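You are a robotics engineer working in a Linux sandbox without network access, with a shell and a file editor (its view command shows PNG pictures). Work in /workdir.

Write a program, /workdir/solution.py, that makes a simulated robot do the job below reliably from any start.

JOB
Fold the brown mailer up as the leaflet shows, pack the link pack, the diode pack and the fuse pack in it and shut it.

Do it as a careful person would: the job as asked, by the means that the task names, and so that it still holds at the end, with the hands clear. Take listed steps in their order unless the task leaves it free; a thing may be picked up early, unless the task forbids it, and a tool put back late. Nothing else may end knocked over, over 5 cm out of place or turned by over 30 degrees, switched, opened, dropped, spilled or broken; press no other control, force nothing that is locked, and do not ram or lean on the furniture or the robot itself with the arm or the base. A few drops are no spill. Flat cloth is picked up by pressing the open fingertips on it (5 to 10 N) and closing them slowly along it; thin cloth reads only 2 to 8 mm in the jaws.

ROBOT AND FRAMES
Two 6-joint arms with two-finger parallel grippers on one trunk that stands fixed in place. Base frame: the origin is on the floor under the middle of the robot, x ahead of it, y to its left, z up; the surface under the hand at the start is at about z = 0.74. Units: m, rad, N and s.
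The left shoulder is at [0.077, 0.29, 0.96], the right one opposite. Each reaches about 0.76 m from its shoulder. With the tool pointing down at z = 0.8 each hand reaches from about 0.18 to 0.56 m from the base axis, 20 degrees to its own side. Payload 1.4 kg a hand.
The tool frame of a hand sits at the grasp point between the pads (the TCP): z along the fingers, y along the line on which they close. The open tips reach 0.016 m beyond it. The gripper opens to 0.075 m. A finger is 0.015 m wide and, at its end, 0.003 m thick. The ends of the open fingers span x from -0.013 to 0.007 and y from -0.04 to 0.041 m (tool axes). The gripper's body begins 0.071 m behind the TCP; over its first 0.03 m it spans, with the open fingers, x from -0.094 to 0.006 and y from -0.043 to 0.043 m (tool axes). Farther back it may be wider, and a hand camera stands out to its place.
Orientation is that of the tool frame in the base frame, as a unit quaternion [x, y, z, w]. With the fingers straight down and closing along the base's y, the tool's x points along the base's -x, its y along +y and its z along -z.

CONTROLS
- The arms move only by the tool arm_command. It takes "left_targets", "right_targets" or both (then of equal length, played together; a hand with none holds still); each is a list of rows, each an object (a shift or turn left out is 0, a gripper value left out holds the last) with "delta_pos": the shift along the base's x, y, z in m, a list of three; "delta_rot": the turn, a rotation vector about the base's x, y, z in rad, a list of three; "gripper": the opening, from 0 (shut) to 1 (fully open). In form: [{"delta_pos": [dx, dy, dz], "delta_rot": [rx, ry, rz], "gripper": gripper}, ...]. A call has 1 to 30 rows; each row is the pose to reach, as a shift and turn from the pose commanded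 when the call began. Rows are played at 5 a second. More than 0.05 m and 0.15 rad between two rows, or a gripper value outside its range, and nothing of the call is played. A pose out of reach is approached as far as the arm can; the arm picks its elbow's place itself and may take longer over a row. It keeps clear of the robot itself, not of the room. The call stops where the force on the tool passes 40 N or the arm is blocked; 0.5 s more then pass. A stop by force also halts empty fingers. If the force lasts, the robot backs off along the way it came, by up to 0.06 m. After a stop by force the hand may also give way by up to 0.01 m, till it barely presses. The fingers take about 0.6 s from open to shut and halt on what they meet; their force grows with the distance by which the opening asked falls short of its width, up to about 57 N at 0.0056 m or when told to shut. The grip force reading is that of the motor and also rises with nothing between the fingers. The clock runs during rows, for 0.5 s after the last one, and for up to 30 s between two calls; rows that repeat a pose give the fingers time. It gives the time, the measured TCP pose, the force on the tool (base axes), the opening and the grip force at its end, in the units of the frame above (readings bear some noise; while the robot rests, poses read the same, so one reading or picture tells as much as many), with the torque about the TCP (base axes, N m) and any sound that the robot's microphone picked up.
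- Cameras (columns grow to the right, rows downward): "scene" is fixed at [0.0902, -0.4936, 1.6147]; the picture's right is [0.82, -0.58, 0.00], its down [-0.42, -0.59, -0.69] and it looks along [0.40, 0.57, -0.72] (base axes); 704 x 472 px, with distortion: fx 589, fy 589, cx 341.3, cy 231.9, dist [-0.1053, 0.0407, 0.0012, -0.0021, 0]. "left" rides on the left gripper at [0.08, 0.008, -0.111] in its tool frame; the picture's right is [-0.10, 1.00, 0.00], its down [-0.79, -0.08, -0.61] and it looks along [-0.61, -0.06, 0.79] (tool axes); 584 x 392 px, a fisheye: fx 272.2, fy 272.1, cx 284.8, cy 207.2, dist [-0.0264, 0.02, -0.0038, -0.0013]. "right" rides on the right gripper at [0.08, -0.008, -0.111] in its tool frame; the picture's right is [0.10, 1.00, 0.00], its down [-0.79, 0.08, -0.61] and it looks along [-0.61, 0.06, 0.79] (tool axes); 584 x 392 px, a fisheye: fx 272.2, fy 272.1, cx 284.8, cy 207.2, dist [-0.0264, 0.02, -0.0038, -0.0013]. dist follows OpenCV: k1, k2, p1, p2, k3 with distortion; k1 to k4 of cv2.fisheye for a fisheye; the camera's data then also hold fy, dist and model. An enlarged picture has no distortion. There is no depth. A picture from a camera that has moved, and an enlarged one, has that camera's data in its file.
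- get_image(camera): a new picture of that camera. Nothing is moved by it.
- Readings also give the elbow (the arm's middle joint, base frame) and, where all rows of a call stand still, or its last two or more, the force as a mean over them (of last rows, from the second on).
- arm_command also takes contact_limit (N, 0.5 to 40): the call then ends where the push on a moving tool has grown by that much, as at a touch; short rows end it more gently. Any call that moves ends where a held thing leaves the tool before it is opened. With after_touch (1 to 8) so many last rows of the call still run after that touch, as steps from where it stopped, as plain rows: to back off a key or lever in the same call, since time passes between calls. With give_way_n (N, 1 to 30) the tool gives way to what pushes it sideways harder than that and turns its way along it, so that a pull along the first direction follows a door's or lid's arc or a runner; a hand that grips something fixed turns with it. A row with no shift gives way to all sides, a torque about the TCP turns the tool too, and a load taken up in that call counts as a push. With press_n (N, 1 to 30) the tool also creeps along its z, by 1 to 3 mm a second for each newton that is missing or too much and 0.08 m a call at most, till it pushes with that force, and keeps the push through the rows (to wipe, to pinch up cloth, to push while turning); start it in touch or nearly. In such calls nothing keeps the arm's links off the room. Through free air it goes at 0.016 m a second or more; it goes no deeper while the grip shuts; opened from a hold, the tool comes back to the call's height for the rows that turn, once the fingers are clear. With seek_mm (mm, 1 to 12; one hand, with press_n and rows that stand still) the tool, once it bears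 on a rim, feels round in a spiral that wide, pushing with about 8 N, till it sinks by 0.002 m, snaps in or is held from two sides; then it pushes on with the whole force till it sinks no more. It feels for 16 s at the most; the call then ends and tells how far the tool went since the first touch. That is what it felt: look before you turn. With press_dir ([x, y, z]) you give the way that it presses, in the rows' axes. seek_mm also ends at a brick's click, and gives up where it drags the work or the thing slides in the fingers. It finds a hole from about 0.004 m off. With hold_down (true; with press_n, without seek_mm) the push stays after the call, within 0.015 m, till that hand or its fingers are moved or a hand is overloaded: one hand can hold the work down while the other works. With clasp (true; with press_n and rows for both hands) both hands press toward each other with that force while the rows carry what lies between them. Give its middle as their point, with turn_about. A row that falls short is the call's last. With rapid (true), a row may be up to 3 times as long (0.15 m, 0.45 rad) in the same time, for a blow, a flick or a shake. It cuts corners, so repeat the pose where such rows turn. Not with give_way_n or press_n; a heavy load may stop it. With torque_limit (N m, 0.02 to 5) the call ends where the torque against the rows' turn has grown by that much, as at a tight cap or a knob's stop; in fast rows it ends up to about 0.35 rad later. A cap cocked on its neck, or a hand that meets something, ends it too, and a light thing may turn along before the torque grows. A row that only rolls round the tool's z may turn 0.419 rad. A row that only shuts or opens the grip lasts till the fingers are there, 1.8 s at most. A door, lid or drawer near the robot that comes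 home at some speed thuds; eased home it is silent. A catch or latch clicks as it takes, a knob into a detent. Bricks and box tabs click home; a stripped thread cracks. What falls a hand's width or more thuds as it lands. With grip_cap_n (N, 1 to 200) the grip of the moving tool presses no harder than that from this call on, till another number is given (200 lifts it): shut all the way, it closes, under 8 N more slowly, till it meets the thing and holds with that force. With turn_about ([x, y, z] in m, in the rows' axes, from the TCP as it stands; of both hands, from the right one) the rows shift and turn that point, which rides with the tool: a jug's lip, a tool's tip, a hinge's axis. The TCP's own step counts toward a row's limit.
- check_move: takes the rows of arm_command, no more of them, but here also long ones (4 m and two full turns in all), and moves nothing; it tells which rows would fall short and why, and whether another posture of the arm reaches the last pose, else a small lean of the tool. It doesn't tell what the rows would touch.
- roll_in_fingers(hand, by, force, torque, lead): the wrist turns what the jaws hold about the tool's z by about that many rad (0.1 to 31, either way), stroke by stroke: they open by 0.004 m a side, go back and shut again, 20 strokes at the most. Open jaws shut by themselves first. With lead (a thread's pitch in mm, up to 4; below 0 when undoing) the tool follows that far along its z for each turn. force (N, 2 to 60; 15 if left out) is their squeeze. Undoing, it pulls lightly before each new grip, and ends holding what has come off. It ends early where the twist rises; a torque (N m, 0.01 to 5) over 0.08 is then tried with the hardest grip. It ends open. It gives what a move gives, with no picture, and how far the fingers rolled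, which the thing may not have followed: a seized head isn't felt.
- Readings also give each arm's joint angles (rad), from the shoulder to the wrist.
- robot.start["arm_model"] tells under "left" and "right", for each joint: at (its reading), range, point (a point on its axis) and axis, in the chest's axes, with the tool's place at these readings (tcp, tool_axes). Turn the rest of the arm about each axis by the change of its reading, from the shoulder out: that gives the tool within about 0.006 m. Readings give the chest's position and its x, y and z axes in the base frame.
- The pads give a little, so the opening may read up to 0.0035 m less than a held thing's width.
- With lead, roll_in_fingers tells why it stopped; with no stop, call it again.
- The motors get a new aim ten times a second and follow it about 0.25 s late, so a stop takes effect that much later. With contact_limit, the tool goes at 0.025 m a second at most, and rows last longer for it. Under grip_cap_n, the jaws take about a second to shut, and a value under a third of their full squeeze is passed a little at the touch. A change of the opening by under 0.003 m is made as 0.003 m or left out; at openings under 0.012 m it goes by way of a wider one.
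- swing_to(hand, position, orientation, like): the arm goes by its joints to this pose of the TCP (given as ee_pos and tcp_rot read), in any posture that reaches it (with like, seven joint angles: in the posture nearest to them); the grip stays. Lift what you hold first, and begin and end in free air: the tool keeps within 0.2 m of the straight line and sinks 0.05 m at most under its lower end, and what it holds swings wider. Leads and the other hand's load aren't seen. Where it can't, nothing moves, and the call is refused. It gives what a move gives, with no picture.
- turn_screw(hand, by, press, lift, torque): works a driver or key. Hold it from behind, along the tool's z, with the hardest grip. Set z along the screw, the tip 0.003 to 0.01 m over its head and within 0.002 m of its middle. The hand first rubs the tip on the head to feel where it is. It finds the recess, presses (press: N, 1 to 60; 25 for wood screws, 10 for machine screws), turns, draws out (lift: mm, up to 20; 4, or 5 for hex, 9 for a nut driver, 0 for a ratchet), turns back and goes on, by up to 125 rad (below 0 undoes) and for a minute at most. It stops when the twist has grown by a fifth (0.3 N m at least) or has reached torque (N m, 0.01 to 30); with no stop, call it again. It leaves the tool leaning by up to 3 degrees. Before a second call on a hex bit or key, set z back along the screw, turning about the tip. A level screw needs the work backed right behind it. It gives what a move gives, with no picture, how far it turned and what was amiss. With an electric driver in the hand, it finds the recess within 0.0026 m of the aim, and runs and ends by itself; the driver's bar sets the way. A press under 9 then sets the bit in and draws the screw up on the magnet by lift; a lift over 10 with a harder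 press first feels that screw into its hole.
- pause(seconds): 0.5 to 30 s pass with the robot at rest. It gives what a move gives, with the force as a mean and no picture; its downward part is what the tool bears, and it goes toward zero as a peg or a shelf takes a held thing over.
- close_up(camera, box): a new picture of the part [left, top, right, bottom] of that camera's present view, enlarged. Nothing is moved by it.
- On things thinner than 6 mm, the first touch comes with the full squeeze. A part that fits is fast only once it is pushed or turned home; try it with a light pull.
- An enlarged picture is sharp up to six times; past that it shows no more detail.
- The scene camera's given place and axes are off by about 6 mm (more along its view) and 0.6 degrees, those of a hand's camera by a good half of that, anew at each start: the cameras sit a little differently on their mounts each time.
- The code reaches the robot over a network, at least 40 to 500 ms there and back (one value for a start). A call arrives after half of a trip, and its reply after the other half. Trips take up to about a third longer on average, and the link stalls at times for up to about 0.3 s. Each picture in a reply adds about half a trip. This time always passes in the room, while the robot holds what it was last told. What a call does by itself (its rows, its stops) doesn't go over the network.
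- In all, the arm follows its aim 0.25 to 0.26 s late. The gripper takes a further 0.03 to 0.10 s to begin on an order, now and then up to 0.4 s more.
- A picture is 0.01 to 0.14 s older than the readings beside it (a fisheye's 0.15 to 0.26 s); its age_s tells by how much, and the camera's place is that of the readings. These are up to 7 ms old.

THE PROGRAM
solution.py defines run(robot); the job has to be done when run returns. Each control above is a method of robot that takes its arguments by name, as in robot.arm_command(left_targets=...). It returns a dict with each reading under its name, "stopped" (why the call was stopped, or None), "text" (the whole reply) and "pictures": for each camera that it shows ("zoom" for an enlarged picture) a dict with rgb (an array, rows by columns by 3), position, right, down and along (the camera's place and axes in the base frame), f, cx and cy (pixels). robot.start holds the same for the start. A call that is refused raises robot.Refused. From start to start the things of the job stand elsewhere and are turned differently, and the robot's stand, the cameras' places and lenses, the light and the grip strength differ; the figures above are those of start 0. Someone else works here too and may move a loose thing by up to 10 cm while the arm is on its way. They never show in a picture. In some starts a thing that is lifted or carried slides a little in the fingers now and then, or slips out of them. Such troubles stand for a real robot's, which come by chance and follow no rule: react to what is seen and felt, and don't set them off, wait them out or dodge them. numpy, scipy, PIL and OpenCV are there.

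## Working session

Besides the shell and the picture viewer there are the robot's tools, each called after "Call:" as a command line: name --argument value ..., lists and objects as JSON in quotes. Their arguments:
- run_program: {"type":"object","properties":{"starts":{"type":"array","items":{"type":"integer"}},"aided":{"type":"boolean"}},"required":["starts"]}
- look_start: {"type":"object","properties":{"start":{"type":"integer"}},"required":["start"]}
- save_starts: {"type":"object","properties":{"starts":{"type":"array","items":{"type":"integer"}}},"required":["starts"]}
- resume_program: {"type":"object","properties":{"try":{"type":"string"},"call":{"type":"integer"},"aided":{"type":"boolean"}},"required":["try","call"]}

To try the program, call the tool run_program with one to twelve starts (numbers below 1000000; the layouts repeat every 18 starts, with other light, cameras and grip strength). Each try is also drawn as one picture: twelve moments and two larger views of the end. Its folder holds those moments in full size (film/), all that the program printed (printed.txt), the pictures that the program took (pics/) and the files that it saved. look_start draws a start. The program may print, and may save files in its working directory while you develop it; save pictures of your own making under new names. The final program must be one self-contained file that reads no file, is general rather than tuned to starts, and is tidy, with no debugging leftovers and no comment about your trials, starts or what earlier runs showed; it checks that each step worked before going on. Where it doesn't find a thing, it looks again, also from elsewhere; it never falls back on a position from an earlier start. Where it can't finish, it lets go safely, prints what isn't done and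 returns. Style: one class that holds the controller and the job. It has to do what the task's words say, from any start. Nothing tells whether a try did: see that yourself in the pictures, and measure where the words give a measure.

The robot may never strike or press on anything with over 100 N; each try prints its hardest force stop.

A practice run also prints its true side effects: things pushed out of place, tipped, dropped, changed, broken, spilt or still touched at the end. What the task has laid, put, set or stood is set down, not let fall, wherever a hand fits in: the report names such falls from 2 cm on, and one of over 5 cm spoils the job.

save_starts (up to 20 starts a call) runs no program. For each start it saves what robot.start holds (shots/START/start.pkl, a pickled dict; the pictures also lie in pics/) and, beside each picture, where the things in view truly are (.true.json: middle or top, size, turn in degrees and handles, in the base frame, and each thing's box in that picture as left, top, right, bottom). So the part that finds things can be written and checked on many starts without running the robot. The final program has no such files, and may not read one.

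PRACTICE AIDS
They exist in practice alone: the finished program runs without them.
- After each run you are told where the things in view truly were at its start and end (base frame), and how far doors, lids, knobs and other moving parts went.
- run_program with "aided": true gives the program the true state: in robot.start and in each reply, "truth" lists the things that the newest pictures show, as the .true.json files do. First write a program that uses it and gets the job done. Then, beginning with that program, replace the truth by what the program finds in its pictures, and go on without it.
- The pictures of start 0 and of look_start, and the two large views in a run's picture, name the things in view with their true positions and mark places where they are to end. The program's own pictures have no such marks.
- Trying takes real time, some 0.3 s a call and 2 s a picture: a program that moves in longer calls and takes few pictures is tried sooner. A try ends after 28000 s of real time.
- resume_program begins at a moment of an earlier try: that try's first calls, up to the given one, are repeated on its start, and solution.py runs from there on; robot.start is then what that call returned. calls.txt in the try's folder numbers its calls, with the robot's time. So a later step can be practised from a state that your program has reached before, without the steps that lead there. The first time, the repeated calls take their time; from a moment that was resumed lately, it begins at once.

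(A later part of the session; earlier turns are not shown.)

```bash
cd /workdir; cat src/b_vision.py; cat src/c_control.py; cat /tmp/sv.py
```

```text
def read_camera(picture):
    """The camera's pose as the robot's readings give it."""
    axes = Rotation.from_matrix(np.c_[picture['right'], picture['down'], picture['along']])
    return pose(picture['position'], axes.as_matrix())


def project(lens, camera, points):
    """Pixels of base-frame points in a fisheye camera."""
    local = apply(invert(camera), points)
    radius = np.linalg.norm(local[..., :2], axis=-1, keepdims=True) + 1e-12
    angle = np.arctan2(radius, local[..., 2:])
    bent = np.minimum(angle, 1.5)
    bent = angle * (1 + sum(k * bent ** (2 * i + 2) for i, k in enumerate(lens['dist'])))
    return local[..., :2] / radius * bent * [lens['f'], lens['fy']] + [lens['cx'], lens['cy']]


def sample(image, pixels, outside=0.):
    return map_coordinates(image, [pixels[..., 1], pixels[..., 0]], order=1, cval=outside)


def outline_points(outline, spacing=.005):
    """Points along an outline, clear of its corners, with the edge's direction at each."""
    points, directions = [], []
    for a, b in zip(outline, np.roll(outline, -1, 0)):
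        length = np.linalg.norm(b - a)
        count = int((length - .006) / spacing)
        for along in .003 + (np.arange(count) + .5) / max(count, 1) * (length - .006):
            points.append([*(a + (b - a) * along / length), 0])
            directions.append([*((b - a) / length), 0])
    return np.array(points), np.array(directions)


def plain_edges(outline):
    """Outline points of a panel without those at the thumb notch and the locking tabs."""
    points, directions = outline_points(outline)
    keep = np.ones(len(points), bool)
    for x, y, radius in ((.1215, 0, .014), (.0295, .2375, .011)):
        keep &= np.linalg.norm(np.abs(points[:, :2]) - [x, y], axis=1) > radius
    return points[keep], directions[keep]


EDGES = {name: plain_edges(outline) for name, (*_, outline) in PANELS.items()}


def first_hit(frames, eye, points):
    """Distance from the eye, toward each point, to the nearest panel."""
    rays, nearest = unit(points - eye), np.full(len(points), np.inf)
    for name, (*_, outline) in PANELS.items():
        start, along = apply(invert(frames[name]), eye), rays @ frames[name][:3, :3]
        depth = (CARD / 2 - start[2]) / (along[:, 2] + 1e-12)
        hit = (depth > 0) & within(outline, start + along * depth[:, None])
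        nearest[hit] = np.minimum(nearest, depth)[hit]
    return nearest


def silhouette(frames, eye):
    """Points on the mailer's silhouette, the outward direction across the view and the panel of each."""
    points, across, owners = [], [], []
    for index, (name, (local, directions)) in enumerate(EDGES.items()):
        F = frames[name]
        here = apply(F, local + CARD * Z * (apply(invert(F), eye)[2] > CARD / 2))
        outward = unit(np.cross(directions @ F[:3, :3].T, here - eye))
        facing = (outward * (np.cross(directions, Z) @ F[:3, :3].T)).sum(1)
        keep = np.abs(facing) > .12
        points.append(here[keep])
        across.append((outward * np.sign(facing)[:, None])[keep])
        owners.append(np.full(keep.sum(), index))
    points, across, owners = np.vstack(points), np.vstack(across), np.concatenate(owners)
    free = np.isinf(first_hit(frames, eye, np.vstack([points + d * across for d in (.002, .006)]))).reshape(2, -1)
    return points[free.all(0)], across[free.all(0)], owners[free.all(0)]


def find_edges(view, camera, points, across, reach):
    """Looks across each silhouette point for the step from brown to grey.

    Returns how many pixels out it lies, pixels per metre, whether it was found and whether it could be seen.
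    """
    pixels = project(view['lens'], camera, points)
    stride = project(view['lens'], camera, points + .001 * across) - pixels
    offsets = np.arange(-reach - 2, reach + 2.01, .5)
    line = pixels[:, None] + offsets[:, None] * unit(stride)[:, None]
    warmth, hidden = sample(view['warmth'], line), sample(view['hidden'], line, 1.) > 0
    fall = (warmth[:, :-4] - warmth[:, 4:]) * ~(hidden[:, :-4] | hidden[:, 4:])
    offsets, rows = offsets[2:-2], np.arange(len(points))
    best = np.argmax(fall * np.exp(-.5 * (offsets / reach) ** 2), 1)
    found = (fall[rows, best] > .18 * view['brown']) & (best > 0) & (best < len(offsets) - 1)
    best = np.clip(best, 1, len(offsets) - 2)
    a, b, c = (fall[rows, best + i] for i in (-1, 0, 1))
    out = offsets[best] + .25 * np.clip((a - c) / np.minimum(a - 2 * b + c, -1e-6), -2, 2)
    middle = hidden.shape[1] // 2
    return out, 1000 * np.linalg.norm(stride, axis=1), found, ~hidden[:, middle - 6:middle + 7].any(1)


def carried_by(crease):
    """For each panel, whether bending this crease moves it."""
    def follows(name):
        return name is not None and (name == crease or follows(PANELS[name][0]))

    return np.array([follows(name) for name in PANELS])


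CARRIED = {crease: carried_by(crease) for crease in CREASES}

# Layout of the vector that the picture fit estimates: the mailer's place, its creases, and for each arm the errors
# of its joint readings and of its camera's mount.
PLACE, BENDS = slice(0, 3), slice(3, 3 + len(CREASES))
ARM = {LEFT: slice(BENDS.stop, BENDS.stop + 12), RIGHT: slice(BENDS.stop + 12, BENDS.stop + 24)}
UNKNOWNS = BENDS.stop + 24


def camera_of(view, errors):
    """The camera's true pose for given errors of the arm, with the joints' points and axes."""
    T, points, axes = forward(view['hand'], view['joints'] + errors[:6])
    return T @ view['mount'] @ pose(errors[6:9], from_vector(errors[9:])), points, axes


def edge_terms(view, state, play, reach):
    """One picture's edge errors in pixels and their derivatives by the state and by the joints' play."""
    camera, joints, axes = camera_of(view, state[ARM[view['hand']]] + np.r_[play, np.zeros(6)])
    base = on_table(*state[PLACE])
    frames = {name: base @ F for name, F in panel_frames(dict(zip(CREASES, state[BENDS]))).items()}
    points, across, owners = silhouette(frames, camera[:3, 3])
    out, scale, found, seen = find_edges(view, camera, points, across, reach)

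    def swing(axis, point):
        return np.cross(points - point, across) @ axis

    slopes = np.zeros((len(points), UNKNOWNS))
    slopes[:, PLACE] = np.c_[across[:, :2], DEG * swing(Z, base[:3, 3])]
    for column, name in enumerate(CREASES, BENDS.start):
        F, (_, point, axis, _) = frames[name], PANELS[name]
        slopes[:, column] = DEG * swing(F[:3, :3] @ axis, apply(F, point)) * CARRIED[name][owners]
    by_joint = -np.array([swing(axis, point) for axis, point in zip(axes, joints)]).T
    slopes[:, ARM[view['hand']]] = np.c_[by_joint, -across @ camera[:3, :3], -swing(camera[:3, :3], camera[:3, 3])]
    return out, scale[:, None] * slopes, scale[:, None] * by_joint, found, seen, owners


def fit(views, start, spread, reaches):
    """Fits the state to the pictures, with ever shorter edge searches; spread says how far off start may be.

    Returns the state, its uncertainty, and for each picture and panel how many edge points agree and are in sight.
    """
    count = len(views)
    start, weight = np.r_[start, np.zeros(6 * count)], np.r_[spread, np.full(6 * count, .0015)] ** -2.
    state = start.copy()
    for reach in reaches:
        terms = [edge_terms(view, state, state[UNKNOWNS + 6 * i:][:6], reach) for i, view in enumerate(views)]
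        errors, found = (np.concatenate([term[i] for term in terms]) for i in (0, 3))
        slopes = np.vstack([np.c_[term[1], np.kron(np.eye(count)[i], term[2])] for i, term in enumerate(terms)])
        step = np.zeros(len(state))
        for _ in range(4):
            trust = found / (1 + ((errors - slopes @ step) / (reach / 4)) ** 2) / max(1.5, reach / 2) ** 2
            normal = slopes.T @ (trust[:, None] * slopes) + np.diag(weight)
            step = np.linalg.solve(normal, slopes.T @ (trust * errors) - weight * (state - start))
        state += step
    agree = np.array([np.bincount(owners, hit & seen & (np.abs(out) < 2), len(PANELS))
                      for out, _, _, hit, seen, owners in terms])
    in_sight = np.array([np.bincount(owners, seen, len(PANELS)) for *_, seen, owners in terms])
    return state[:UNKNOWNS], np.sqrt(np.diag(np.linalg.inv(normal)))[:UNKNOWNS], agree, in_sight


CELL = .004
GRID = np.stack([*np.meshgrid(np.arange(.05, .85, CELL), np.arange(-.55, .65, CELL), indexing='ij')], -1)


def from_above(view, state, image, height=0., outside=0.):
    """A picture's values on a grid over the table."""
    camera = camera_of(view, state[ARM[view['hand']]])[0]
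    points = np.dstack([GRID, np.full(GRID.shape[:2], TABLE + height)])
    return sample(image, project(view['lens'], camera, points), outside)


def stamp(outlines, yaw, half):
    """A square grid of so many cells to each side, with the outlines turned by yaw and filled."""
    image = np.zeros((2 * half + 1, 2 * half + 1), np.uint8)
    for outline in outlines:
        cells = outline @ turn(Z, yaw)[:2, :2].T / CELL + half
        cv2.fillConvexPoly(image, np.round(cells[:, ::-1] * 16).astype(np.int32), 1, shift=4)
    return image.astype(np.float32)


def find_blank(views, state):
    """Rough place of the flat blank: where its outline covers most brown and least else."""
    votes = sum(from_above(view, state, (1 - view['hidden']) * np.sign(view['warmth'] - .62 * view['brown']))
                for view in views) / len(views)
    best = (-np.inf, None)
    for yaw in range(-180, 180, 4):
        shape = stamp([outline for *_, outline in PANELS.values()], yaw, 78)
        score = cv2.filter2D(votes.astype(np.float32), -1, shape, borderType=cv2.BORDER_CONSTANT)
        cell = np.unravel_index(score.argmax(), score.shape)
        best = max(best, (score[cell], (*GRID[cell], yaw)))
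    return best[1]


def prepare(picture):
    """Blurred colours, how brown each pixel is, and which pixels the black grippers and the lens rim hide."""
    colours = cv2.GaussianBlur(picture['rgb'].astype(np.float32), (0, 0), .7)
    light, warmth = colours.mean(2), colours[..., 0] - colours[..., 2]
    brown = np.percentile(warmth, 95)
    dark = (light < .42 * np.percentile(light, 75)) & (warmth < .3 * brown)
    dark = cv2.morphologyEx(dark.astype(np.uint8), cv2.MORPH_OPEN, np.ones((4, 4)))
    hidden = cv2.dilate(dark, np.ones((7, 7))).astype(np.float32)
    return dict(colours=colours, warmth=warmth, brown=brown, hidden=hidden,
                lens={key: picture[key] for key in ('f', 'fy', 'cx', 'cy', 'dist')})


class Job:
    """The controller of both arms and the job's steps. A step that fails raises RuntimeError."""

    def __init__(self, robot):
        self.robot, self.reading = robot, robot.start
        self.state = np.zeros(UNKNOWNS)
        self.frame = on_table(0, 0, 0)
        self.mount = {hand: invert(self.read_pose(hand)) @ read_camera(robot.start['pictures'][hand]) for hand in HANDS}
        self.carrying = False
        self.heading = {hand: np.zeros(6) for hand in HANDS}
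        self.forget_aims()

    # ------------------------------------------------------------------ controller

    def forget_aims(self):
        """Takes the arms to be aimed at where they are, as after a stop."""
        self.command = {hand: self.read_pose(hand) for hand in HANDS}
        self.servo_aim = {hand: self.read_joints(hand) for hand in HANDS}
        self.aim = {hand: self.true_joints(hand) for hand in HANDS}
        self.wrench = {hand: np.zeros(6) for hand in HANDS}

    def read_pose(self, hand):
        return pose(self.reading[f'{hand}_ee_pos'], Rotation.from_quat(self.reading[f'{hand}_tcp_rot']).as_matrix())

    def read_joints(self, hand):
        return np.delete(self.reading[f'{hand}_joint angles'], 2)

    def gap(self, hand):
        return self.reading[f'{hand}_grip_width']

    def offsets(self, hand):
        return self.state[ARM[hand]][:6]

    def true_joints(self, hand, joints=None):
        """The joint readings, corrected for their offsets, sag and backlash."""
        joints = self.read_joints(hand) if joints is None else joints
        slack = BACKLASH * np.tanh((self.servo_aim[hand] - joints) / .004)
        return joints + self.offsets(hand) + sag(*forward(hand, joints)) - slack

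    def local(self, hand, joints):
        """The tool pose at these joint angles, in the mailer's frame as that hand sees it."""
        return sided(hand, invert(self.frame) @ forward(hand, joints)[0])

    def aimed(self, hand):
        return self.local(hand, self.aim[hand])

    def tip(self, hand, at=TIP):
        return apply(self.local(hand, self.true_joints(hand)), at)

    def own_axes(self, hand):
        """Turns a vector from the hand's view of the mailer's frame into the base frame."""
        return self.frame[:3, :3] * [1, SIGN[hand], 1]

    def needed_force(self, hand):
        """The push that would bring the fingertips to where they are aimed."""
        T, points, axes = forward(hand, self.aim[hand])
        levers = np.cross(axes, apply(T, TIP) - points) @ self.own_axes(hand)
        lag = apply(self.aimed(hand), TIP) - self.tip(hand)
        return self.wrench[hand][:3] @ self.own_axes(hand) + np.linalg.solve(levers.T @ (levers / SERVO[:, None]), lag)

    def servo_pose(self, hand, joints, wrench):
        """The pose to command so that the soft arm comes to these joint angles while it pushes with this wrench."""
        T, points, axes = forward(hand, joints)
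        self.heading[hand] = np.clip(self.heading[hand] + (joints - self.aim[hand]) / .002, -1, 1)
        torque = np.cross(axes, apply(T, TIP) - points) @ wrench[:3] + axes @ wrench[3:]
        lead = (FRICTION + BACKLASH) * self.heading[hand] - BIAS + torque / SERVO - sag(T, points, axes)
        self.aim[hand], self.wrench[hand] = joints, wrench
        self.servo_aim[hand] = np.clip(joints - self.offsets(hand) + lead, LOWEST + .01, HIGHEST - .01)
        return forward(hand, self.servo_aim[hand])[0]

    def waypoint(self, hand, key):
        """Base-frame pose, joint angles, jaw opening and wrench of a key; see move."""
        T, gap, push = (*key, None, None)[:3] if isinstance(key, tuple) else (key, None, None)
        T = self.frame @ sided(hand, T)
        joints, margin = inverse(hand, T)
        if margin <= 0:
            raise RuntimeError(f'the {hand} hand cannot reach that far')
        if push is None:
            return T, joints, gap, None
        force, torque = np.r_[push, 0, 0, 0][:6].reshape(2, 3) @ self.own_axes(hand).T
        return T, joints, gap, np.r_[force, SIGN[hand] * torque]

    def move(self, keys, step=.012, angle=.08, hold=0, by_joints=False, **options):
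        """Moves each hand in `keys` through its list of keys; both lists are played together.

        A key is a pose, or a tuple of pose, jaw opening and push (a force at the tips, perhaps with a torque); what
        is left out stays as it was. step and angle (rad) bound each row, and hold repeats the last row.
        """
        paths = {hand: [self.waypoint(hand, key) for key in (path if isinstance(path, list) else [path])]
                 for hand, path in keys.items()}
        rows = []
        for goals in zip(*paths.values()):
            legs, count = {}, 1
            for hand, (T, joints, gap, wrench) in zip(paths, goals):
                here, before = forward(hand, self.aim[hand])[0], self.wrench[hand]
                change = np.zeros(6) if wrench is None else wrench - before
                count = max(count, steps_between(here, T, step, angle), np.linalg.norm(change[:3]) / 4)
                legs[hand] = (here @ pose(TIP), T @ pose(TIP), self.aim[hand], joints, before, change, gap)
            for share in np.linspace(0, 1, int(np.ceil(count - 1e-6)) + 1)[1:]:
                rows.append({})
                for hand, (A, B, first, last, before, change, gap) in legs.items():
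                    joints, margin = inverse(hand, blend(A, B, share) @ pose(-TIP))
                    if by_joints or margin < 0:
                        joints = first + share * (last - first)
                    rows[-1][hand] = (self.servo_pose(hand, joints, before + share * change), gap)
        self.play(rows + rows[-1:] * hold, options)

    def travel(self, keys, **options):
        """A quick move through free air."""
        self.move(keys, step=.04, angle=.13, by_joints=True, **options)

    def play(self, rows, options):
        """Sends rows of commanded poses and jaw openings, in as many calls as they need."""
        interruptions = 0
        while rows:
            last, sent, done = dict(self.command), [], 0
            while done < len(rows) and len(sent) < 30:
                size = max(steps_between(last[hand], T, .049, .149) for hand, (T, _) in rows[done].items())
                share = 1 / max(1, np.ceil(size))
                last.update({hand: blend(last[hand], T, share) for hand, (T, _) in rows[done].items()})
                sent.append((done, {hand: self.row(hand, last[hand], gap) for hand, (_, gap) in rows[done].items()}))
                done += int(share == 1)
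            targets = {f'{hand}_targets': [row[hand] for _, row in sent] for hand in rows[0]}
            self.reading = self.robot.arm_command(**targets, **options)
            stop = self.reading['stopped'] or next((key for key in self.reading if 'out of reach' in key), None)
            if not stop:
                self.command, rows = last, rows[done:]
                continue
            interruptions += 1
            if 'left the tool' not in stop or self.carrying or interruptions > 4:
                self.forget_aims()
                raise RuntimeError(stop)
            # Card that slides off a fingertip ends the call and slackens both arms: take up the aims again.
            self.command = {hand: self.read_pose(hand) for hand in HANDS}
            for hand in set(HANDS) - set(rows[0]):
                self.play([{hand: (last[hand], None)}], {})
            row = re.search(r'row (\d+)', stop)
            rows = rows[sent[min(int(row[1]), len(sent)) - 1 if row else -1][0]:]

    def row(self, hand, T, gap):
        start = self.command[hand]
        row = dict(delta_pos=(T[:3, 3] - start[:3, 3]).tolist(),
                   delta_rot=to_vector(T[:3, :3] @ start[:3, :3].T).tolist())
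        return row if gap is None else dict(row, gripper=min(1., float(gap) / JAWS))

    def wait(self, seconds):
        self.reading = self.robot.pause(seconds=seconds)

    # ------------------------------------------------------------------ seeing

    def view(self, hand):
        """A new picture of a hand's camera, with what is needed to place it."""
        picture = self.robot.get_image(camera=hand)['pictures'][hand]
        joints = inverse(hand, read_camera(picture) @ invert(self.mount[hand]))[0]
        return dict(prepare(picture), hand=hand, mount=self.mount[hand],
                    joints=self.true_joints(hand, joints) - self.offsets(hand))

    def survey(self):
        """Finds the flat blank and calibrates both arms on it from several sides."""
        spread = np.r_[.03, .03, 6, np.full(len(CREASES), .5), np.tile(np.repeat([.04, .04, .004, .007], 3), 2)]
        for _ in range(3):
            self.frame, views = on_table(0, .045, 0), []
            for x, y, z, *turned in SURVEY:
                self.travel({hand: (upright([x, y, z], *turned), 0) for hand in HANDS}, hold=2)
                views += [self.view(hand) for hand in HANDS]
            start = np.zeros(UNKNOWNS)
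            start[PLACE] = find_blank(views, start)
            state, _, agree, in_sight = fit(views, start, spread, (40, 32, 24, 16, 10, 6, 4, 3, 3))
            if (agree.sum(1) > .6 * in_sight.sum(1)).all():
                for hand in HANDS:
                    self.aim[hand] = self.aim[hand] + state[ARM[hand]][:6] - self.offsets(hand)
                self.state, self.frame = state, on_table(*state[PLACE])
                return views
        raise RuntimeError('the flat blank was not found')

SURVEY = [(.29, .16, .16, 5, 30, -5), (.37, .175, .09, 60, 40, 10), (.41, .175, .07, 90, -15, 10), (.34, .075, .1, 20, -25, -30),
          (.42, .165, .09, -100, -10, -40), (.41, .135, .08, -100, 35, -25), (.33, .15, .13, -20, 15, -10)]
import time,pickle
def run(robot):
    t0=time.time(); last={}
    class Link:
        def __getattr__(s,k): return getattr(robot,k)
        def get_image(s,camera): last.update(robot.get_image(camera=camera)); return last
    class Dbg(Job):
        n=0
        def view(s,h):
            v=Job.view(s,h); s.n+=1; d=v['joints']+s.offsets(h)-s.true_joints(h)
            pickle.dump(dict({k:v[k] for k in('hand','mount','joints')},picture=last['pictures'][h],truth=last.get('truth'),d=d),open(f'v{s.n:03d}.pkl','wb'))
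            return v
    j=Dbg(Link())
    try: j.survey()
    except RuntimeError as e: print(e)
    print(np.round(j.state[:3],4).tolist(),j.reading['t'],'wall',t0,time.time()-t0)
```

```bash
cd /workdir; cat dev/chain.py; cat dev/e26.py dev/e28.py dev/e30.py dev/e31.py dev/e32.py; cat /tmp/all.py
```

```text
Z=np.array([0,0,1.]); MIR=np.diag([1,-1,1,1.]); K={'left':1,'right':-1}
def real(s): return type(s.robot).__name__!='Fake'
def up(T,z): return pose([0,0,z])@T
def back(T,d): return T@pose([0,0,-d])
def sided(h,T): return T if h=='right' else MIR@T@MIR
def face(F,x,y,ang,flip=1):
    z=np.array([np.cos(ang*D),np.sin(ang*D),0]); yy=np.array([0,0,flip]); R=np.c_[np.cross(yy,z),yy,z]
    return F@pose(np.array([x,y,1.5])/1000-R@TIP,R)
def fix(s): s.B=s.boxpose()@pose([-.0012,0,0])
def here(s,h): return inv(s.B)@s.aim[h]
def soft(T,g=None,d=(0,0,1)): return [(pose(np.array(d)*z)@T,g) for z in(.012,.007,.003,0)]
def finger(w,sides=(1,-1)):
    z=np.linspace(.016,-.052,35); L=[-.052,-.035,-.01,.016]; x=np.interp(z,L,[-.085,-.05,-.027,-.005]); t=np.interp(z,L,[.026,.018,.007,.003])
    return np.vstack([np.c_[.007+u*(x-.007),k*(w/2+v*t),z] for k in sides for u in(0,.25,.5,.75,1) for v in(0,1)])
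def against(T,F,n,w=0,sides=(1,-1)):
    X=ap(inv(F[n])@T,finger(w,sides)); poly=corners(n)[:,:2].astype(np.float32)
    m=np.array([cv2.pointPolygonTest(poly*1000,(float(p[0]*1000),float(p[1]*1000)),False)>=0 for p in X])
    return pose(-F[n][:3,2]*X[m,2].max())@T
def ground(T,w=0,z=.003): return up(T,z-ap(T,finger(w))[:,2].min())
def across(p,ty,tx,at=TIP):
    R=rx(ty)@ry(-tx)@DOWN; return pose(np.array(p,float)-R@at,R)
def now(s,n): return s.truth[{'fw':'front wall','bw':'back wall','lid':'lid','tuck':'tuck flap'}.get(n) or {'l':'left ','r':'right '}[n[0]]+{'fe':'front ear','be':'back ear','ow':'outer wall','wt':'wall top','iw':'inner wall','lw':'lid wing'}[n[1:]]]['now']
def check(s,**lim):
    if real(s) and any(now(s,n)<v for n,v in lim.items()): print('CHECK FAILED',lim); raise SystemExit
def drag(s,x,y):
    X=inv(s.B)@pose([x,y,.74]); H={h:hand([0,k*.135,.003],0,10,-k*10) for h,k in K.items()}
    for h in HANDS: s.jump(h,up(H[h],.08))
    s.move(**{h:[(up(H[h],.008),0),(up(H[h],.004),0),(H[h],0,[0,0,-2]),(H[h],0,[0,0,-6])] for h in HANDS},step=.015,hold=0)
    f={h:(X@H[h]-H[h])[:3,3] for h in HANDS}; f={h:2.4*f[h]/np.linalg.norm(f[h])-6*Z for h in HANDS}
    s.move(**{h:[(H[h],0,f[h]),(X@H[h],0,f[h]),(X@H[h],0,-6*Z),(X@H[h],0,0*Z),(up(X@H[h],.05),0)] for h in HANDS},step=.008); s.tell('dragged')
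    if not real(s): s.truth['brown mailer'].update(centre=[x,y,.741],yaw=-90)
    fix(s)
def pinch(s,jobs,rho,gap=.01):
    J={}
    for h,(P,out,width,yaw,tx,ty) in jobs.items():
        P=np.array(P); out=np.array(out); J[h]=dict(P=P,out=out,axis=np.cross(out,Z),side=-np.sign(hand(P,yaw,tx,ty)[:3,1]@out),edge=P@out+width,o=(yaw,tx,ty))
    toe=lambda h,w:np.array([.001,J[h]['side']*(w/2+.001),.016])
    def G(h,a,w):
        j=J[h]; R=rod(j['axis'],a*D); return pose(j['P']-R@j['P'],R)@hand(j['P'],*j['o'],toe(h,w))
    def go(f,**kw): s.move(**{h:f(h) for h in J},**kw)
    s.travel(**{h:(up(G(h,4,.075),.04),1) for h in J}); go(lambda h:up(G(h,4,.075),.008),hold=0)
    go(lambda h:[(G(h,4,.075),1,[0,0,-2])]*2+[(G(h,4,.075),1,[0,0,-14])],step=.004,hold=0); s.tell('press',J)
    for h,j in J.items():
        if real(s): j['P'][:2]=s.tip(h,toe(h,.075))[:2]
        j['w']=min(.075,j['edge']+gap-j['P']@j['out']-.001)
    go(lambda h:[(G(h,4,J[h]['w']),J[h]['w']/.075)]*2+[(G(h,-2.5,J[h]['w']),J[h]['w']/.075,[0,0,-22])],grip_cap_n=20)
    go(lambda h:(G(h,-2.5,J[h]['edge']-J[h]['P']@J[h]['out']),0),hold=4,grip_cap_n=10); s.tell('shut',J)
    w={h:s.r[h+'_grip_width'] for h in J}
    go(lambda h:[(G(h,a,w[h]),0) for a in np.linspace(0,rho,5)],turn=.08,hold=3); s.tell('roll',J)
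    go(lambda h:[(G(h,rho,.075),1,[0,0,-10])]*3+[(G(h,30,.075),1,[0,0,0]),(up(G(h,24,.075),.006),1),(up(G(h,24,.075),.045),1)],hold=0,step=.02); s.tell('rest',J)
def hold(s,h,T,F=15,g=0):
    s.move(**{h:[(up(T,.03),g),(up(T,.008),g),(up(T,.004),g),(T,g,[0,0,-2]),(T,g,[0,0,-F])]},step=.02,hold=0,grip_cap_n=20); s.tell('hold',[h])
def unhold(s,h,more=()):
    T=here(s,h); s.move(**{h:[(T,None,[0,0,0]),up(T,.085)]+list(more)},step=.03,turn=.13,hold=0)
def frontwall(s,a0=17):
    w=.045; at=np.array([.001,w/2,.016]); g=w/.075; h='right'
    def P(a,d=0):
        tx=np.interp(a,[17,65,110],[20,20,0]); F=frames({'fw':a})['fw']
        T=hand(ap(F,[-.1215,-.062,0]),90,tx,32,at)@pose([0,0,np.interp(a,[17,30],[.012,.016])]) if a<90-tx else hand(ap(F,[-.1065,-.055,0]),90,tx,32,at)
        return pose([-d,0,0])@T
    f=lambda a:ry(a)@[0,0,1.4+.021*a]+(ry(70)@[0,0,1.5] if a<60 else 0)
    H=hand([.040,.045,.003],-90,0,-36); s.held=('fw','rfe')
    s.travel(right=(up(P(a0,.014),.06),g),left=(up(H,.06),.3)); hold(s,'left',H,F=25,g=.3)
    s.move(right=soft(P(a0,.014),g),step=.02,hold=0)
    s.move(right=[(P(a),g,f(a)) for a in(a0,30,45,60,75,90,105,120)],step=.007,hold=0); s.tell('p120',[h]); cur=120
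    for a in (137,151,151):
        F=ry(a-cur)@s.need(h)+ry(a)@[0,0,.08*(a-cur)]; F*=min(1,13/np.linalg.norm(F))
        s.move(right=(P(a),g,F),step=.006); cur=a
    s.take(s.robot.pause(seconds=10)); s.tell('held',[h])
    s.move(right=[(P(a),g,f(a)*k) for a,k in((135,.6),(120,.4),(100,.1),(75,0))]+[(up(back(P(75),.04),.01),g)],step=.015,hold=0); s.tell('free',[h]); s.ang.update(fw=88,lfe=-14,rfe=-14); s.held=()
def FW(t): return pose([-.0565,0,.345*np.sin(t*D)],ry(.7*t))@hand([0,.06,.046],-90,0,-30)
def lidgrip(h,a,g=0,x=162,y=83,ang=122): return sided(h,face(frames({'bw':a,'rlw':g})['rlw'],x,-y,ang))
def backwall(s):
    h='right'; W=lambda a,g,ang=100:lidgrip(h,a,g,178,110,ang); t=17
    T=face(frames({'bw':8,'lid':-13,'rlw':32})['rlw'],178,-112,80); T=ground(pose([-.002,-.114,0]-(ap(T,[.001,0,.016])-[.178,0,0])*[1,1,0])@T,.06,.006)
    s.held=('fw',); s.travel(right=(pose([0,-.06,.06])@T,.8)); unhold(s,'left',[(up(FW(0),.05),.6),(FW(0),.6)])
    s.move(left=(FW(0),0),hold=3,grip_cap_n=200); s.tell('grip',['left']); s.held=tuple(PANELS)
    s.move(left=[FW(5),FW(t)],right=[pose([0,-.06,.03])@T,pose([0,-.055,.005])@T],step=.015); s.tell('lifted',['left'])
    s.move(right=T,step=.015,hold=0); s.tell('fork',[h])
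    s.move(left=[FW(t*.5),FW(0)],right=[W(12,27,86),W(27,22)],step=.015); s.move(right=(W(27,22),0),hold=3,grip_cap_n=200); s.tell('grip')
    if real(s) and s.r['right_grip_width']<.0005: raise SystemExit
    H=hand([-.008,0,.003],-90,10,-16); s.ang.update(bw=20,rlw=26); s.held=('rlw',)
    s.move(left=[(FW(0),.3)]*3+[(up(FW(0),.045),.3),(up(H,.085),0)],step=.025,hold=0); hold(s,'left',H,F=16); fix(s)
    p=s.tip(h); y=1000*(-p[1]-.092)/np.cos(22*D)+92; x=121.8+1000*np.hypot(p[0]-.0565,p[2])-65.3; print('grip at',x,y)
    if not real(s): x,y=178,110
    W=lambda a,g:lidgrip(h,a,g,x,y,100); f=lambda a:ry(-a)@[-.5,0,.7+.012*a]; s.ang['bw']=80
    s.move(right=[(W(a,g),0,f(a)) for a,g in((40,20),(60,15),(80,8))]+[(W(82,7),0,[-2,0,-8])],step=.012); s.tell('a82',[h]); s.ang['rlw']=7
    s.held=('floor',); unhold(s,'left',[hand([-.04,.2,.12],-60,10,-25)]); s.held=('rlw',)
    s.move(right=(W(86,4),0,[-1.5,0,-8])); s.tell('a86',[h]); s.ang['bw']=86; s.held=(); fix(s)
def earpose(h,wall,t):
    k=K[h]; n=h[0]+wall[0]+'e'; I=lambda *v:np.interp(t,[0,45,100,140],v); F=frames({wall:87,n:t})
    p=ap(F[n],[(.0565+.014)*(1 if wall=='bw' else -1),k*.138,0])
    T=hand(p,-k*I(90,80,76,80),I(-2,5,8,2),-k*I(35,40,42,43)) if wall=='fw' else hand(p,k*I(20,32,42,45),I(2,21,32,39),-k*I(43,42,40,38))
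    return against(T,F,n),F[n][:3,2]
def ear(s,h,wall,top=140,secs=4):
    P=lambda t:earpose(h,wall,t)[0]; f=lambda t:earpose(h,wall,t)[1]*(.4+.016*t); k=K[h]; n=h[0]+wall[0]+'e'
    S=P(-36 if wall=='fw' else -24); S=[pose([-.01,k*.045,.05])@S,pose([0,k*.03,.02])@S,S]
    s.travel(**{h:(S[0],0)}); s.held=(n,); s.move(**{h:S[1:]},step=.025,hold=0)
    s.move(**{h:[(P(t),0,f(t)) for t in np.linspace(-10,top,10)]},step=.01,turn=.12,hold=int(secs*5)); s.tell('ear',[h]); s.ang[n]=80
    s.move(**{h:[(P(t),0,f(t)*u) for t,u in((120,.4),(95,0),(70,0))]+[pose([0,k*.05,.06])@P(70)]},step=.02,turn=.14,hold=0); s.tell('rest',[h]); s.held=()
def takelid(s,h,V=18):
    k=K[h]; off=lambda T,k,y,z:pose([0,k*y,z])@T
    T=lidgrip(h,86); s.travel(**{h:[(pose([-.04,0,0])@off(T,k,.06,.09),.6),off(T,k,.055,.08)]}); s.held=(h[0]+'lw','lid')
    s.move(**{h:[back(T,.02),T]},step=.025,hold=0); s.move(**{h:(T,0)},hold=3,grip_cap_n=200); s.tell('lid',[h])
    o=HANDS[h=='left']; U=here(s,o); s.held=('llw','rlw','lid')
    s.move(**{h:(T,0,[-2,0,-V]),o:(U,0,[0,0,0])},hold=0)
    s.move(**{o:[(U,.5)]*3+[(off(U,-k,.055,.08),.5)]},step=.025,hold=0); s.tell('swap'); s.held=()
def vee(h,phi,psi,r,ty,tx,w=None,X=-.006):
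    k=K[h]; c=h[0]; wt=np.interp(psi,[180,232,255,270],[12,14,44,60]); F=frames({c+'ow':phi,c+'wt':wt,c+'iw':psi-phi-wt})
    B=ap(F[c+'iw'],[X,k*(.175+r),0]); w=(.1047-k*B[1])/np.cos(ty*D) if w is None else w
    T=across(B,-k*ty,tx,np.array([.001,-k*w/2,.016])); f=F[c+'iw'][:3,2]*np.clip((psi-phi-20)/40,0,2.5)
    return T,min(1,w/.075),f+[0,-k*(3.5 if phi>=90 else 0)*min(1,(psi-170)/50),0]
def heard(s): return ' '.join(l for l in s.last['text'].split('\n') if l.startswith('heard'))
def side(s,h):
    k=K[h]; c=h[0]; tx=lambda psi:np.interp(psi,[30,80,180],[12,30,44]); X=lambda psi:np.interp(psi,[30,150],[.004,.021])
    def G(phi,psi,ty,d,out=0):
        F=frames({c+'ow':phi,c+'wt':(psi-phi-20)*.2,c+'iw':(psi-phi)*.8+4}); E=ap(F[c+'iw'],[X(psi),k*.2375,0])
        return pose([0,k*out,0])@across(E,-k*ty,tx(psi),np.array([-.004,-k*(.003+.154*d),.016-d]))
    def P(phi,psi,r,ty,w,f):
        F=frames({c+'ow':phi,c+'wt':(psi-phi-20)*.2,c+'iw':(psi-phi)*.8+4})
        T=across(ap(F[c+'iw'],[X(psi),k*(.175+r),0]),-k*ty,tx(psi),np.array([.001,-k*w/2,.016]))
        return against(T,F,c+'iw',w,(-k,)),w/.075,F[c+'iw'][:3,2]*f+[0,-k*.5,0]
    V=lambda psi,r,ty:vee(h,90,psi,r,ty,44,X=.021)
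    def W(z,g,F): T=across([.021,k*.1,z],0,44); return T,g,np.r_[-F*Z,np.cross(T[:3,:3]@[.005,0,-.087],-F*Z)]
    S=G(0,21,22,.016,.011); s.travel(**{h:(up(pose([0,-k*.005,0])@S,.05),0)}); s.held=(c+'ow',c+'wt',c+'iw'); s.move(**{h:[up(S,.015),S]},step=.015,hold=0)
    s.move(**{h:[(G(*a),0,[0,-k*1.4,.7]) for a in((0,22,23,.016),(8,38,25,.018),(22,58,28,.02))]+[P(*a) for a in((40,82,.044,32,0,1.1),(58,106,.042,34,.02,1.2))]},step=.01,hold=0); s.tell('106',[h])
    s.move(**{h:[P(*a) for a in((76,130,.042,30,.06,1.2),(88,152,.043,26,.075,1.3))]},step=.01,hold=0); s.tell('152',[h]); s.held+=(c+'fe',c+'be')
    s.move(**{h:V(175,.036,26)},step=.006,hold=2,grip_cap_n=12); s.tell('175',[h]); s.move(**{h:[V(192,.036,24),V(208,.036,22),V(220,.037,19),V(232,.038,15)]},step=.004,hold=0); s.tell('230',[h])
    lock(s,h)
def lock(s,h,free=True):
    k=K[h]; c=h[0]
    def W(z,g,F): T=across([.021,k*.1,z],0,44); return T,g,np.r_[-F*Z,np.cross(T[:3,:3]@[.005,0,-.087],-F*Z)]
    T,_,f=vee(h,90,255,.041,4,44,X=.021); s.move(**{h:(T,.22,f)},step=.006,hold=0,grip_cap_n=12); ok=''
    for i in range(3):
        s.move(**{h:W(.026,0,0)},hold=4,grip_cap_n=12+2*i); s.tell('closed',[h])
        if real(s) and s.r[h+'_grip_width']>.022: raise SystemExit
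        for F in(10,16,21):
            s.move(**{h:W(.011,0,F)},step=.006,hold=2); ok=heard(s); s.tell('p%d'%F,[h]); print(ok,s.r[h+'_contact_force'])
            if 'click' in ok: break
        if 'click' in ok or not real(s): break
    s.move(**{h:W(.008,.24,19)},hold=4); s.tell('seat',[h]); print(heard(s),s.r[h+'_contact_force'])
    if free: T=W(.012,0,0)[0]; s.move(**{h:[(T,.35,np.zeros(6)),(up(T,.02),.35),(up(T,.085),.35)]},step=.025); s.tell('free',[h])
    s.ang.update({c+'ow':90,c+'wt':90,c+'iw':90}); s.held=()
def relock(s,h):
    k=K[h]; c=h[0]; R=lambda y,z,w=.075:across([.021,k*y,z],-k*30,44,np.array([.001,-k*w/2,.016])); V=lambda psi,r,ty:vee(h,90,psi,r,ty,44,X=.021)
    s.held=(c+'ow',c+'wt',c+'iw',c+'fe',c+'be'); s.move(**{h:[(R(.115,.125),1),(R(.115,.092),1)]},step=.025,hold=0)
    s.move(**{h:[(R(.085,.083),1,[0,-k*1.,0]),(R(.055,.083),1,[0,-k*2.5,0]),(R(.072,.074,.044),.044/.075,[0,-k*3.5,0])]},step=.006,hold=2); s.tell('up',[h]); check(s,**{c+'ow':84})
    s.move(**{h:[V(208,.036,22),V(220,.037,19),V(232,.038,15)]},step=.004,hold=0,grip_cap_n=12); s.tell('230',[h]); lock(s,h)
def frontear(s,h,top=150,secs=4):
    n=h[0]+'fe'; E=lambda t:sided(h,face(frames({'fw':86,'rfe':t})['rfe'],-96,-131,-14)); f=lambda t:frames({'fw':86,n:t})[n][:3,2]*(.4+.007*t)
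    S=pose(ap(E(-8),TIP)-ap(E(32),TIP))@E(32); s.ang[n]=-12
    s.travel(**{h:(up(S,.06),.55)}); s.move(**{h:S},step=.02,hold=0); s.held=(n,)
    s.move(**{h:[(S,.2),(blend(S,E(32),.5),0),(E(32),0)]},hold=2,grip_cap_n=200); s.tell('eargrip',[h])
    s.move(**{h:[(E(t),0,f(t)) for t in np.linspace(40,top,7)]},step=.012,turn=.13,hold=int(secs*5)); s.tell('ear',[h]); s.ang[n]=85
    s.move(**{h:[(E(120),0,f(120)*.4),(E(88),0,0*Z),(E(88),.25),(E(88),.25),(up(E(88),.045),.25)]},step=.02,turn=.14,hold=0); s.tell('rest',[h]); s.held=()
def straighten(s,h,V=18,H=2.5):
    if not real(s): return
    F0=frames({'bw':now(s,'bw'),'lid':now(s,'lid')})['lid']; F1=frames({'bw':88,'lid':2})['lid']; T=here(s,h); s.B=s.B
    s.move(**{h:(F1@inv(F0)@T,0,[-H,0,-V])}); s.tell('straight',[h])

def letgo(s,h):
    k=K[h]; U=here(s,h); s.held=('llw','rlw','lid'); s.move(**{h:(U,0,np.zeros(6))},hold=0)
    s.move(**{h:[(U,.5)]*3+[(pose([0,k*.055,.08])@U,.5)]},step=.025,hold=0); s.held=()
def park(h): return hand([-.05,K[h]*.21,.14],-K[h]*20,25,-K[h]*10)
def pack(s,h,name,Y,ty,w):
    t=s.truth[name]; c=t['centre']; k=K[h]
    Gs=[pose([c[0],c[1],.74],rz(t['yaw']+fl))@hand([.003,0,.007],0,33,0) for fl in(0,180)]; G=inv(s.B)@min(Gs,key=lambda G:ik(h,G)[1])
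    via=hand([.02,k*.27,.13],0,30,-k*10); s.travel(**{h:[(via,1),(up(G,.09),1),(up(G,.04),1)]}); s.move(**{h:[up(G,.012),up(G,.005),G]},step=.02,hold=0)
    s.move(**{h:(G,0)},hold=4,grip_cap_n=22); s.tell('got',[h]); T=across([.007,Y,.0125+abs(ty)*.0004],ty,33); g=(w+.008)/.075
    s.move(**{h:up(G,.04)},step=.02,hold=0); s.travel(**{h:[up(G,.1),via,pose([-.06,k*.15-Y,.115])@T,pose([-.03,-Y*.3,.11])@T]}); s.tell('over',[h])
    s.move(**{h:[pose([-.008,-Y*.25,.075])@T,pose([0,-Y*.15,.025])@T,up(T,.008),T]},step=.02,hold=1); s.move(**{h:(T,g)},hold=2); s.tell('put',[h])
    s.move(**{h:[up(T,.02),pose([-.008,-Y*.25,.07])@T,pose([-.05,k*.03,.11])@T]},step=.025,hold=0); t=s.truth[name]; print(name,np.round(ap(inv(s.B),t['centre'])*1000),t['yaw'],t['tilt'])
def highgrip(s,h,V=12):
    k=K[h]; T=lidgrip(h,88,0,188,81,116); s.travel(**{h:[(pose([-.08,k*.09,.04])@T,.6),pose([0,k*.085,.04])@T]}); s.held=(h[0]+'lw','lid')
    s.move(**{h:[back(T,.02),T]},step=.025,hold=0); s.move(**{h:(T,0)},hold=3,grip_cap_n=200); s.move(**{h:(T,0,[0,0,-V])},hold=0); s.tell('lid',[h]); s.held=()
def tuckpose(h,t):
    k=K[h]; F=frames({'bw':88,'tuck':t}); I=lambda *v:np.interp(t,[0,45,90,130],v)
    T=hand(ap(F['tuck'],[.2305+.044,k*.035,0]),k*I(60,50,40,30),I(-8,5,20,32),-k*I(52,45,35,28))
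    return against(T,F,'tuck'),F['tuck'][:3,:3]
def sweep(s,h,pf,ff,stages,secs,tag,other=None):
    off=np.zeros(3)
    for t0,t1 in zip(stages,stages[1:]):
        ts=np.linspace(t0,t1,int(abs(t1-t0)/14)+2)[1:]; rows=[(pose(pf(t)[1]@off)@pf(t)[0],0,pf(t)[1][:,2]*ff(t)) for t in ts]
        s.move(**{h:rows},**({HANDS[h=='left']:[other(t) for t in ts]} if other else {}),step=.011,turn=.12,hold=int(secs*5) if t1==stages[-1] else 0)
        e=pf(t1)[1].T@(ap(pf(t1)[0],TIP)-s.tip(h)); off=np.clip(off+.8*e,-.015,.015)*[1,1,1]; s.tell(f'{tag}{t1}',[h]); print('   lag',np.round(e*1000))
def tuck(s,h,top=126,secs=5):
    pf=lambda t:tuckpose(h,t); P=lambda t:pf(t)[0]; ff=lambda t:np.interp(t,[0,15,45,90,130],[.6,1.9,3,3.9,4.6]); k=K[h]; S=pose([.022,0,0])@P(0); o=HANDS[k>0]; U=here(s,o); V=s.B[:3,:3].T@s.push[o]
    s.travel(**{h:[(pose([-.05,k*.12,0])@S,0),pose([0,k*.09,.01])@S]}); s.move(**{h:S},step=.025,hold=0); s.held=('tuck','llw','lid')
    sweep(s,h,pf,ff,(0,40,75,105,top,top),secs,'tuck',lambda t:(U,0,V+[np.interp(t,[0,20,60,120],[0,2,2.5,0]),0,0]))
    s.move(**{h:[(P(t),0,pf(t)[1][:,2]*u) for t,u in((105,1.5),(80,0),(55,0))]+[pose([-.01,k*.115,.0])@P(55)]},step=.02,turn=.14,hold=0); s.tell('rest',[h]); s.ang['tuck']=70; s.held=()
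def wingpose(h,g,lid=0):
    k=K[h]; n=h[0]+'lw'; I=lambda *v:np.interp(g,[0,45,90,125,160],v); F=frames({'bw':88,'lid':lid*I(0,1,.7,0,0),n:g})
    T=hand(ap(F[n],[.174,k*.136,0]),k*I(70,45,40,35,32),I(-7,10,22,40,54),-k*I(38,48,50,48,46))
    return against(T,F,n),F[n][:3,:3]
def wing(s,h,top=155,secs=3.5,lid=0):
    k=K[h]; n=h[0]+'lw'; pf=lambda t:wingpose(h,t,lid); P=lambda t:pf(t)[0]; ff=lambda t:.5+.015*t; S=pose([.018,0,0])@P(0)
    s.travel(**{h:(pose([0,k*.04,.03])@S,0)}); s.held=(n,); s.move(**{h:S},step=.025,hold=0)
    sweep(s,h,pf,ff,(0,70,125,top),secs,'wing'); s.ang[n]=90
    s.move(**{h:[(P(t),0,pf(t)[1][:,2]*u) for t,u in((130,.8),(100,0),(70,0))]+[pose([-.03,k*.05,.02])@P(70)]},step=.02,turn=.14,hold=0); s.tell('rest',[h]); s.held=()
def frontgrip(s,h,V=8):
    T=sided(h,hand([-.0565,-.062,.044],90,0,36)); s.travel(**{h:(up(T,.06),.45)}); s.held=('fw',); s.move(**{h:T},step=.02,hold=0)
    s.move(**{h:(T,0)},hold=3,grip_cap_n=200); s.move(**{h:(T,0,[0,0,-V])},hold=0); s.tell('front',[h])
def frontfree(s,h):
    T=here(s,h); s.move(**{h:[(T,0,0*Z)]+[(T,.4)]*3+[up(T,.06)]},step=.025,hold=0); s.held=()
def vpose(h,lam,t,r,tx,w=None,ty=18,Y=.02):
    """front fingertip on the tuck at r from its crease, back fingertip on the lid"""
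    k=K[h]; F=frames({'bw':88,'lid':lam,'tuck':t}); A=ap(F['tuck'],[.2305+r,k*Y,0]); T=hand(A,-k*90,tx,-k*ty); sg=np.sign(T[0,1]); y=T[:3,1]*sg; n=F['lid'][:3,2]
    fit=float(np.clip((F['lid'][:3,3]-A)@n/(y@n),.014,.075)) if y@n<0 else .075; w=fit if w is None else w
    return hand(A,-k*90,tx,-k*ty,np.array([.001,-sg*w/2,.016])),w/.075
def shut(s,h):
    k=K[h]; S,g=vpose(h,0,66,.042,-5,.06,40); s.travel(**{h:[(pose([-.05,k*.04,.03])@S,g),up(S,.015)]}); s.held=('tuck','lid'); off=np.zeros(3)
    def stage(tag,keys,gain=.8,**kw):
        nonlocal off
        s.move(**{h:[(pose(off)@T,g,-F*Z) for T,g,F in keys]},**kw); e=ap(keys[-1][0],TIP)-s.tip(h); off=np.clip(off+gain*e,-.015,.015); s.tell(tag,[h]); print('   lag',np.round(e*1000))
    def V(lam,t,r,tx,w,ty,F): return *vpose(h,lam,t,r,tx,w,ty),F
    stage('form',[V(0,80,.042,-5,.058,40,0),V(3,97,.04,-5,.054,39,1),V(6,110,.038,-5,.046,38,1.5)],step=.007,grip_cap_n=14,hold=0)
    stage('pinch',[V(9,118,.037,-5,None,37,1.5),V(13,122,.036,-5,None,36,2)],step=.006,hold=1)
    stage('l36',[V(24,122,.036,-3,None,30,2),V(36,122,.036,5,None,24,2)],step=.009,hold=0); s.held+=('fw',)
    stage('l56',[V(46,122,.036,15,None,20,1.5),V(56,121,.036,24,None,18,1.5)],step=.009,hold=0)
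    stage('l68',[V(68,118,.036,32,None,18,1.5)],step=.008,hold=0,gain=.5); s.shot('l68',(0,0,.08),.14)
    def L(lam,tx,F,r,w):
        X=frames({'bw':88,'lid':lam})['lid']; T=hand(ap(X,[.2305-r,k*.02,0]),-k*90,tx,-k*18); sg=np.sign(T[0,1])
        return hand(ap(X,[.2305-r,k*.02,0]),-k*90,tx,-k*18,np.array([.001,sg*(w/2+.0015),.016])),w/.075,F
    stage('open',[L(69,26,2,.032,.046),L(71,15,2.5,.028,.055),L(75,4,3,.026,.06)],step=.006,hold=0,gain=0)
    stage('l90',[L(83,-4,4,.025,.06),L(92,-8,6,.024,.06),L(92,-8,10,.024,.06)],step=.008,hold=2); print(heard(s)); s.take(s.robot.pause(seconds=12))
    T=here(s,h); s.move(**{h:[(T,None,0*Z),up(T,.025),up(T,.09)]},step=.02,hold=3); s.tell('shut',[h]); s.shot('shut',(0,0,.05),.14); s.take(s.robot.pause(seconds=3)); s.tell('later',[h])
def main(robot):
    s=begin(robot); s.ang={}; s.held=()
    drag(s,.375,.045); s.travel(right=hand([0,-.2,.08],0,10,10)); s.held=('liw','riw','low','row','lwt','rwt')
    for h,k in K.items():
        pinch(s,{h:([-.008,k*.171,.003],[0,k,0],.0665,0,10,0)},48); fix(s)
        if k>0: s.travel(left=hand([0,.2,.12],-40,10,-20))
    check(s,riw=12,liw=12); s.ang.update(liw=20,riw=20); s.held=('fw','floor')
    pinch(s,{'right':([-.052,-.06,.003],[-1,0,0],.069,90,0,20)},44); fix(s); check(s,fw=12)
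    frontwall(s); check(s,fw=75); fix(s); backwall(s); check(s,bw=70)
    ear(s,'left','bw'); ear(s,'left','fw'); s.shot('ears',(0,0,.05),.2); fix(s)
    takelid(s,'left'); fix(s)
    ear(s,'right','bw'); ear(s,'right','fw'); s.shot('ears2',(0,0,.05),.2); fix(s); check(s,fw=70,rfe=60,rbe=60)
    side(s,'right')
def main(robot):
    s=begin(robot); s.ang.update(fw=88,lfe=-14,rfe=-14,bw=86); fix(s); straighten(s,'left'); fix(s)
    ear(s,'right','bw',135,3); frontear(s,'right'); fix(s); check(s,fw=70,rfe=60,rbe=60)
    side(s,'right'); check(s,row=80,rwt=60); fix(s)
    takelid(s,'right'); fix(s); straighten(s,'right'); fix(s)
    ear(s,'left','bw',135,3); frontear(s,'left'); s.shot('ears2',(0,0,.05),.2); fix(s); check(s,fw=70,lfe=60,lbe=60)
    side(s,'left'); check(s,low=80,lwt=60); fix(s)
def main(robot):
    s=begin(robot); relock(s,'left'); check(s,low=80,lwt=60); s.travel(left=park('left')); letgo(s,'right'); s.travel(right=park('right')); fix(s); s.ang.update(bw=88,rlw=3); s.shot('box',(0,0,.05),.2)
    pack(s,'right','link pack',-.051,-10,.04); s.travel(right=park('right')); pack(s,'right','diode pack',.001,0,.045)
    s.travel(right=park('right')); pack(s,'left','fuse pack',.054,9,.032); fix(s); s.tell('packed'); s.shot('packed',(0,0,.05),.2)
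    highgrip(s,'left'); tuck(s,'right'); check(s,tuck=50); fix(s)
    wing(s,'right'); check(s,rlw=60)
    frontgrip(s,'right'); letgo(s,'left'); wing(s,'left',lid=8); check(s,llw=60)
    frontfree(s,'right'); s.travel(right=park('right')); fix(s); s.shot('flaps',(0,0,.1),.2); shut(s,'left')
def main(robot):
    s=begin(robot); fix(s); s.ang.update(bw=88,rlw=3); highgrip(s,'left'); tuck(s,'right'); check(s,tuck=50); fix(s)
    wing(s,'right'); check(s,rlw=60)
    frontgrip(s,'right'); letgo(s,'left'); wing(s,'left',lid=8); check(s,llw=60)
    frontfree(s,'right'); s.travel(right=park('right')); fix(s); s.shot('flaps',(0,0,.1),.2); shut(s,'left')
def main(robot):
    s=begin(robot); fix(s); shut(s,'left')
def main(robot):
    s=begin(robot); s.ang={}; s.held=(); s.off={h:np.zeros(6) for h in HANDS}
    drag(s,.36,.045); s.travel(right=hand([0,-.2,.08],0,10,10)); s.held=('liw','riw','low','row','lwt','rwt')
    for h,k in K.items():
        pinch(s,{h:([-.008,k*.171,.003],[0,k,0],.0665,0,10,0)},48); fix(s)
        if k>0: s.travel(left=hand([0,.2,.12],-40,10,-20))
    s.ang.update(liw=20,riw=20); s.held=('fw','floor')
    pinch(s,{'right':([-.052,-.06,.003],[-1,0,0],.069,90,0,20)},44); fix(s)
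    frontwall(s); fix(s); backwall(s)
    ear(s,'left','bw',135,3); frontear(s,'left'); takelid(s,'left'); ear(s,'right','bw',135,3); frontear(s,'right'); side(s,'right')
    takelid(s,'right'); side(s,'left'); s.travel(left=park('left')); letgo(s,'right'); s.travel(right=park('right')); s.ang.update(bw=88,rlw=3)
    highgrip(s,'left'); tuck(s,'right'); wing(s,'right')
    frontgrip(s,'right'); letgo(s,'left'); wing(s,'left',lid=8)
    frontfree(s,'right'); s.travel(right=park('right')); shut(s,'left')
```

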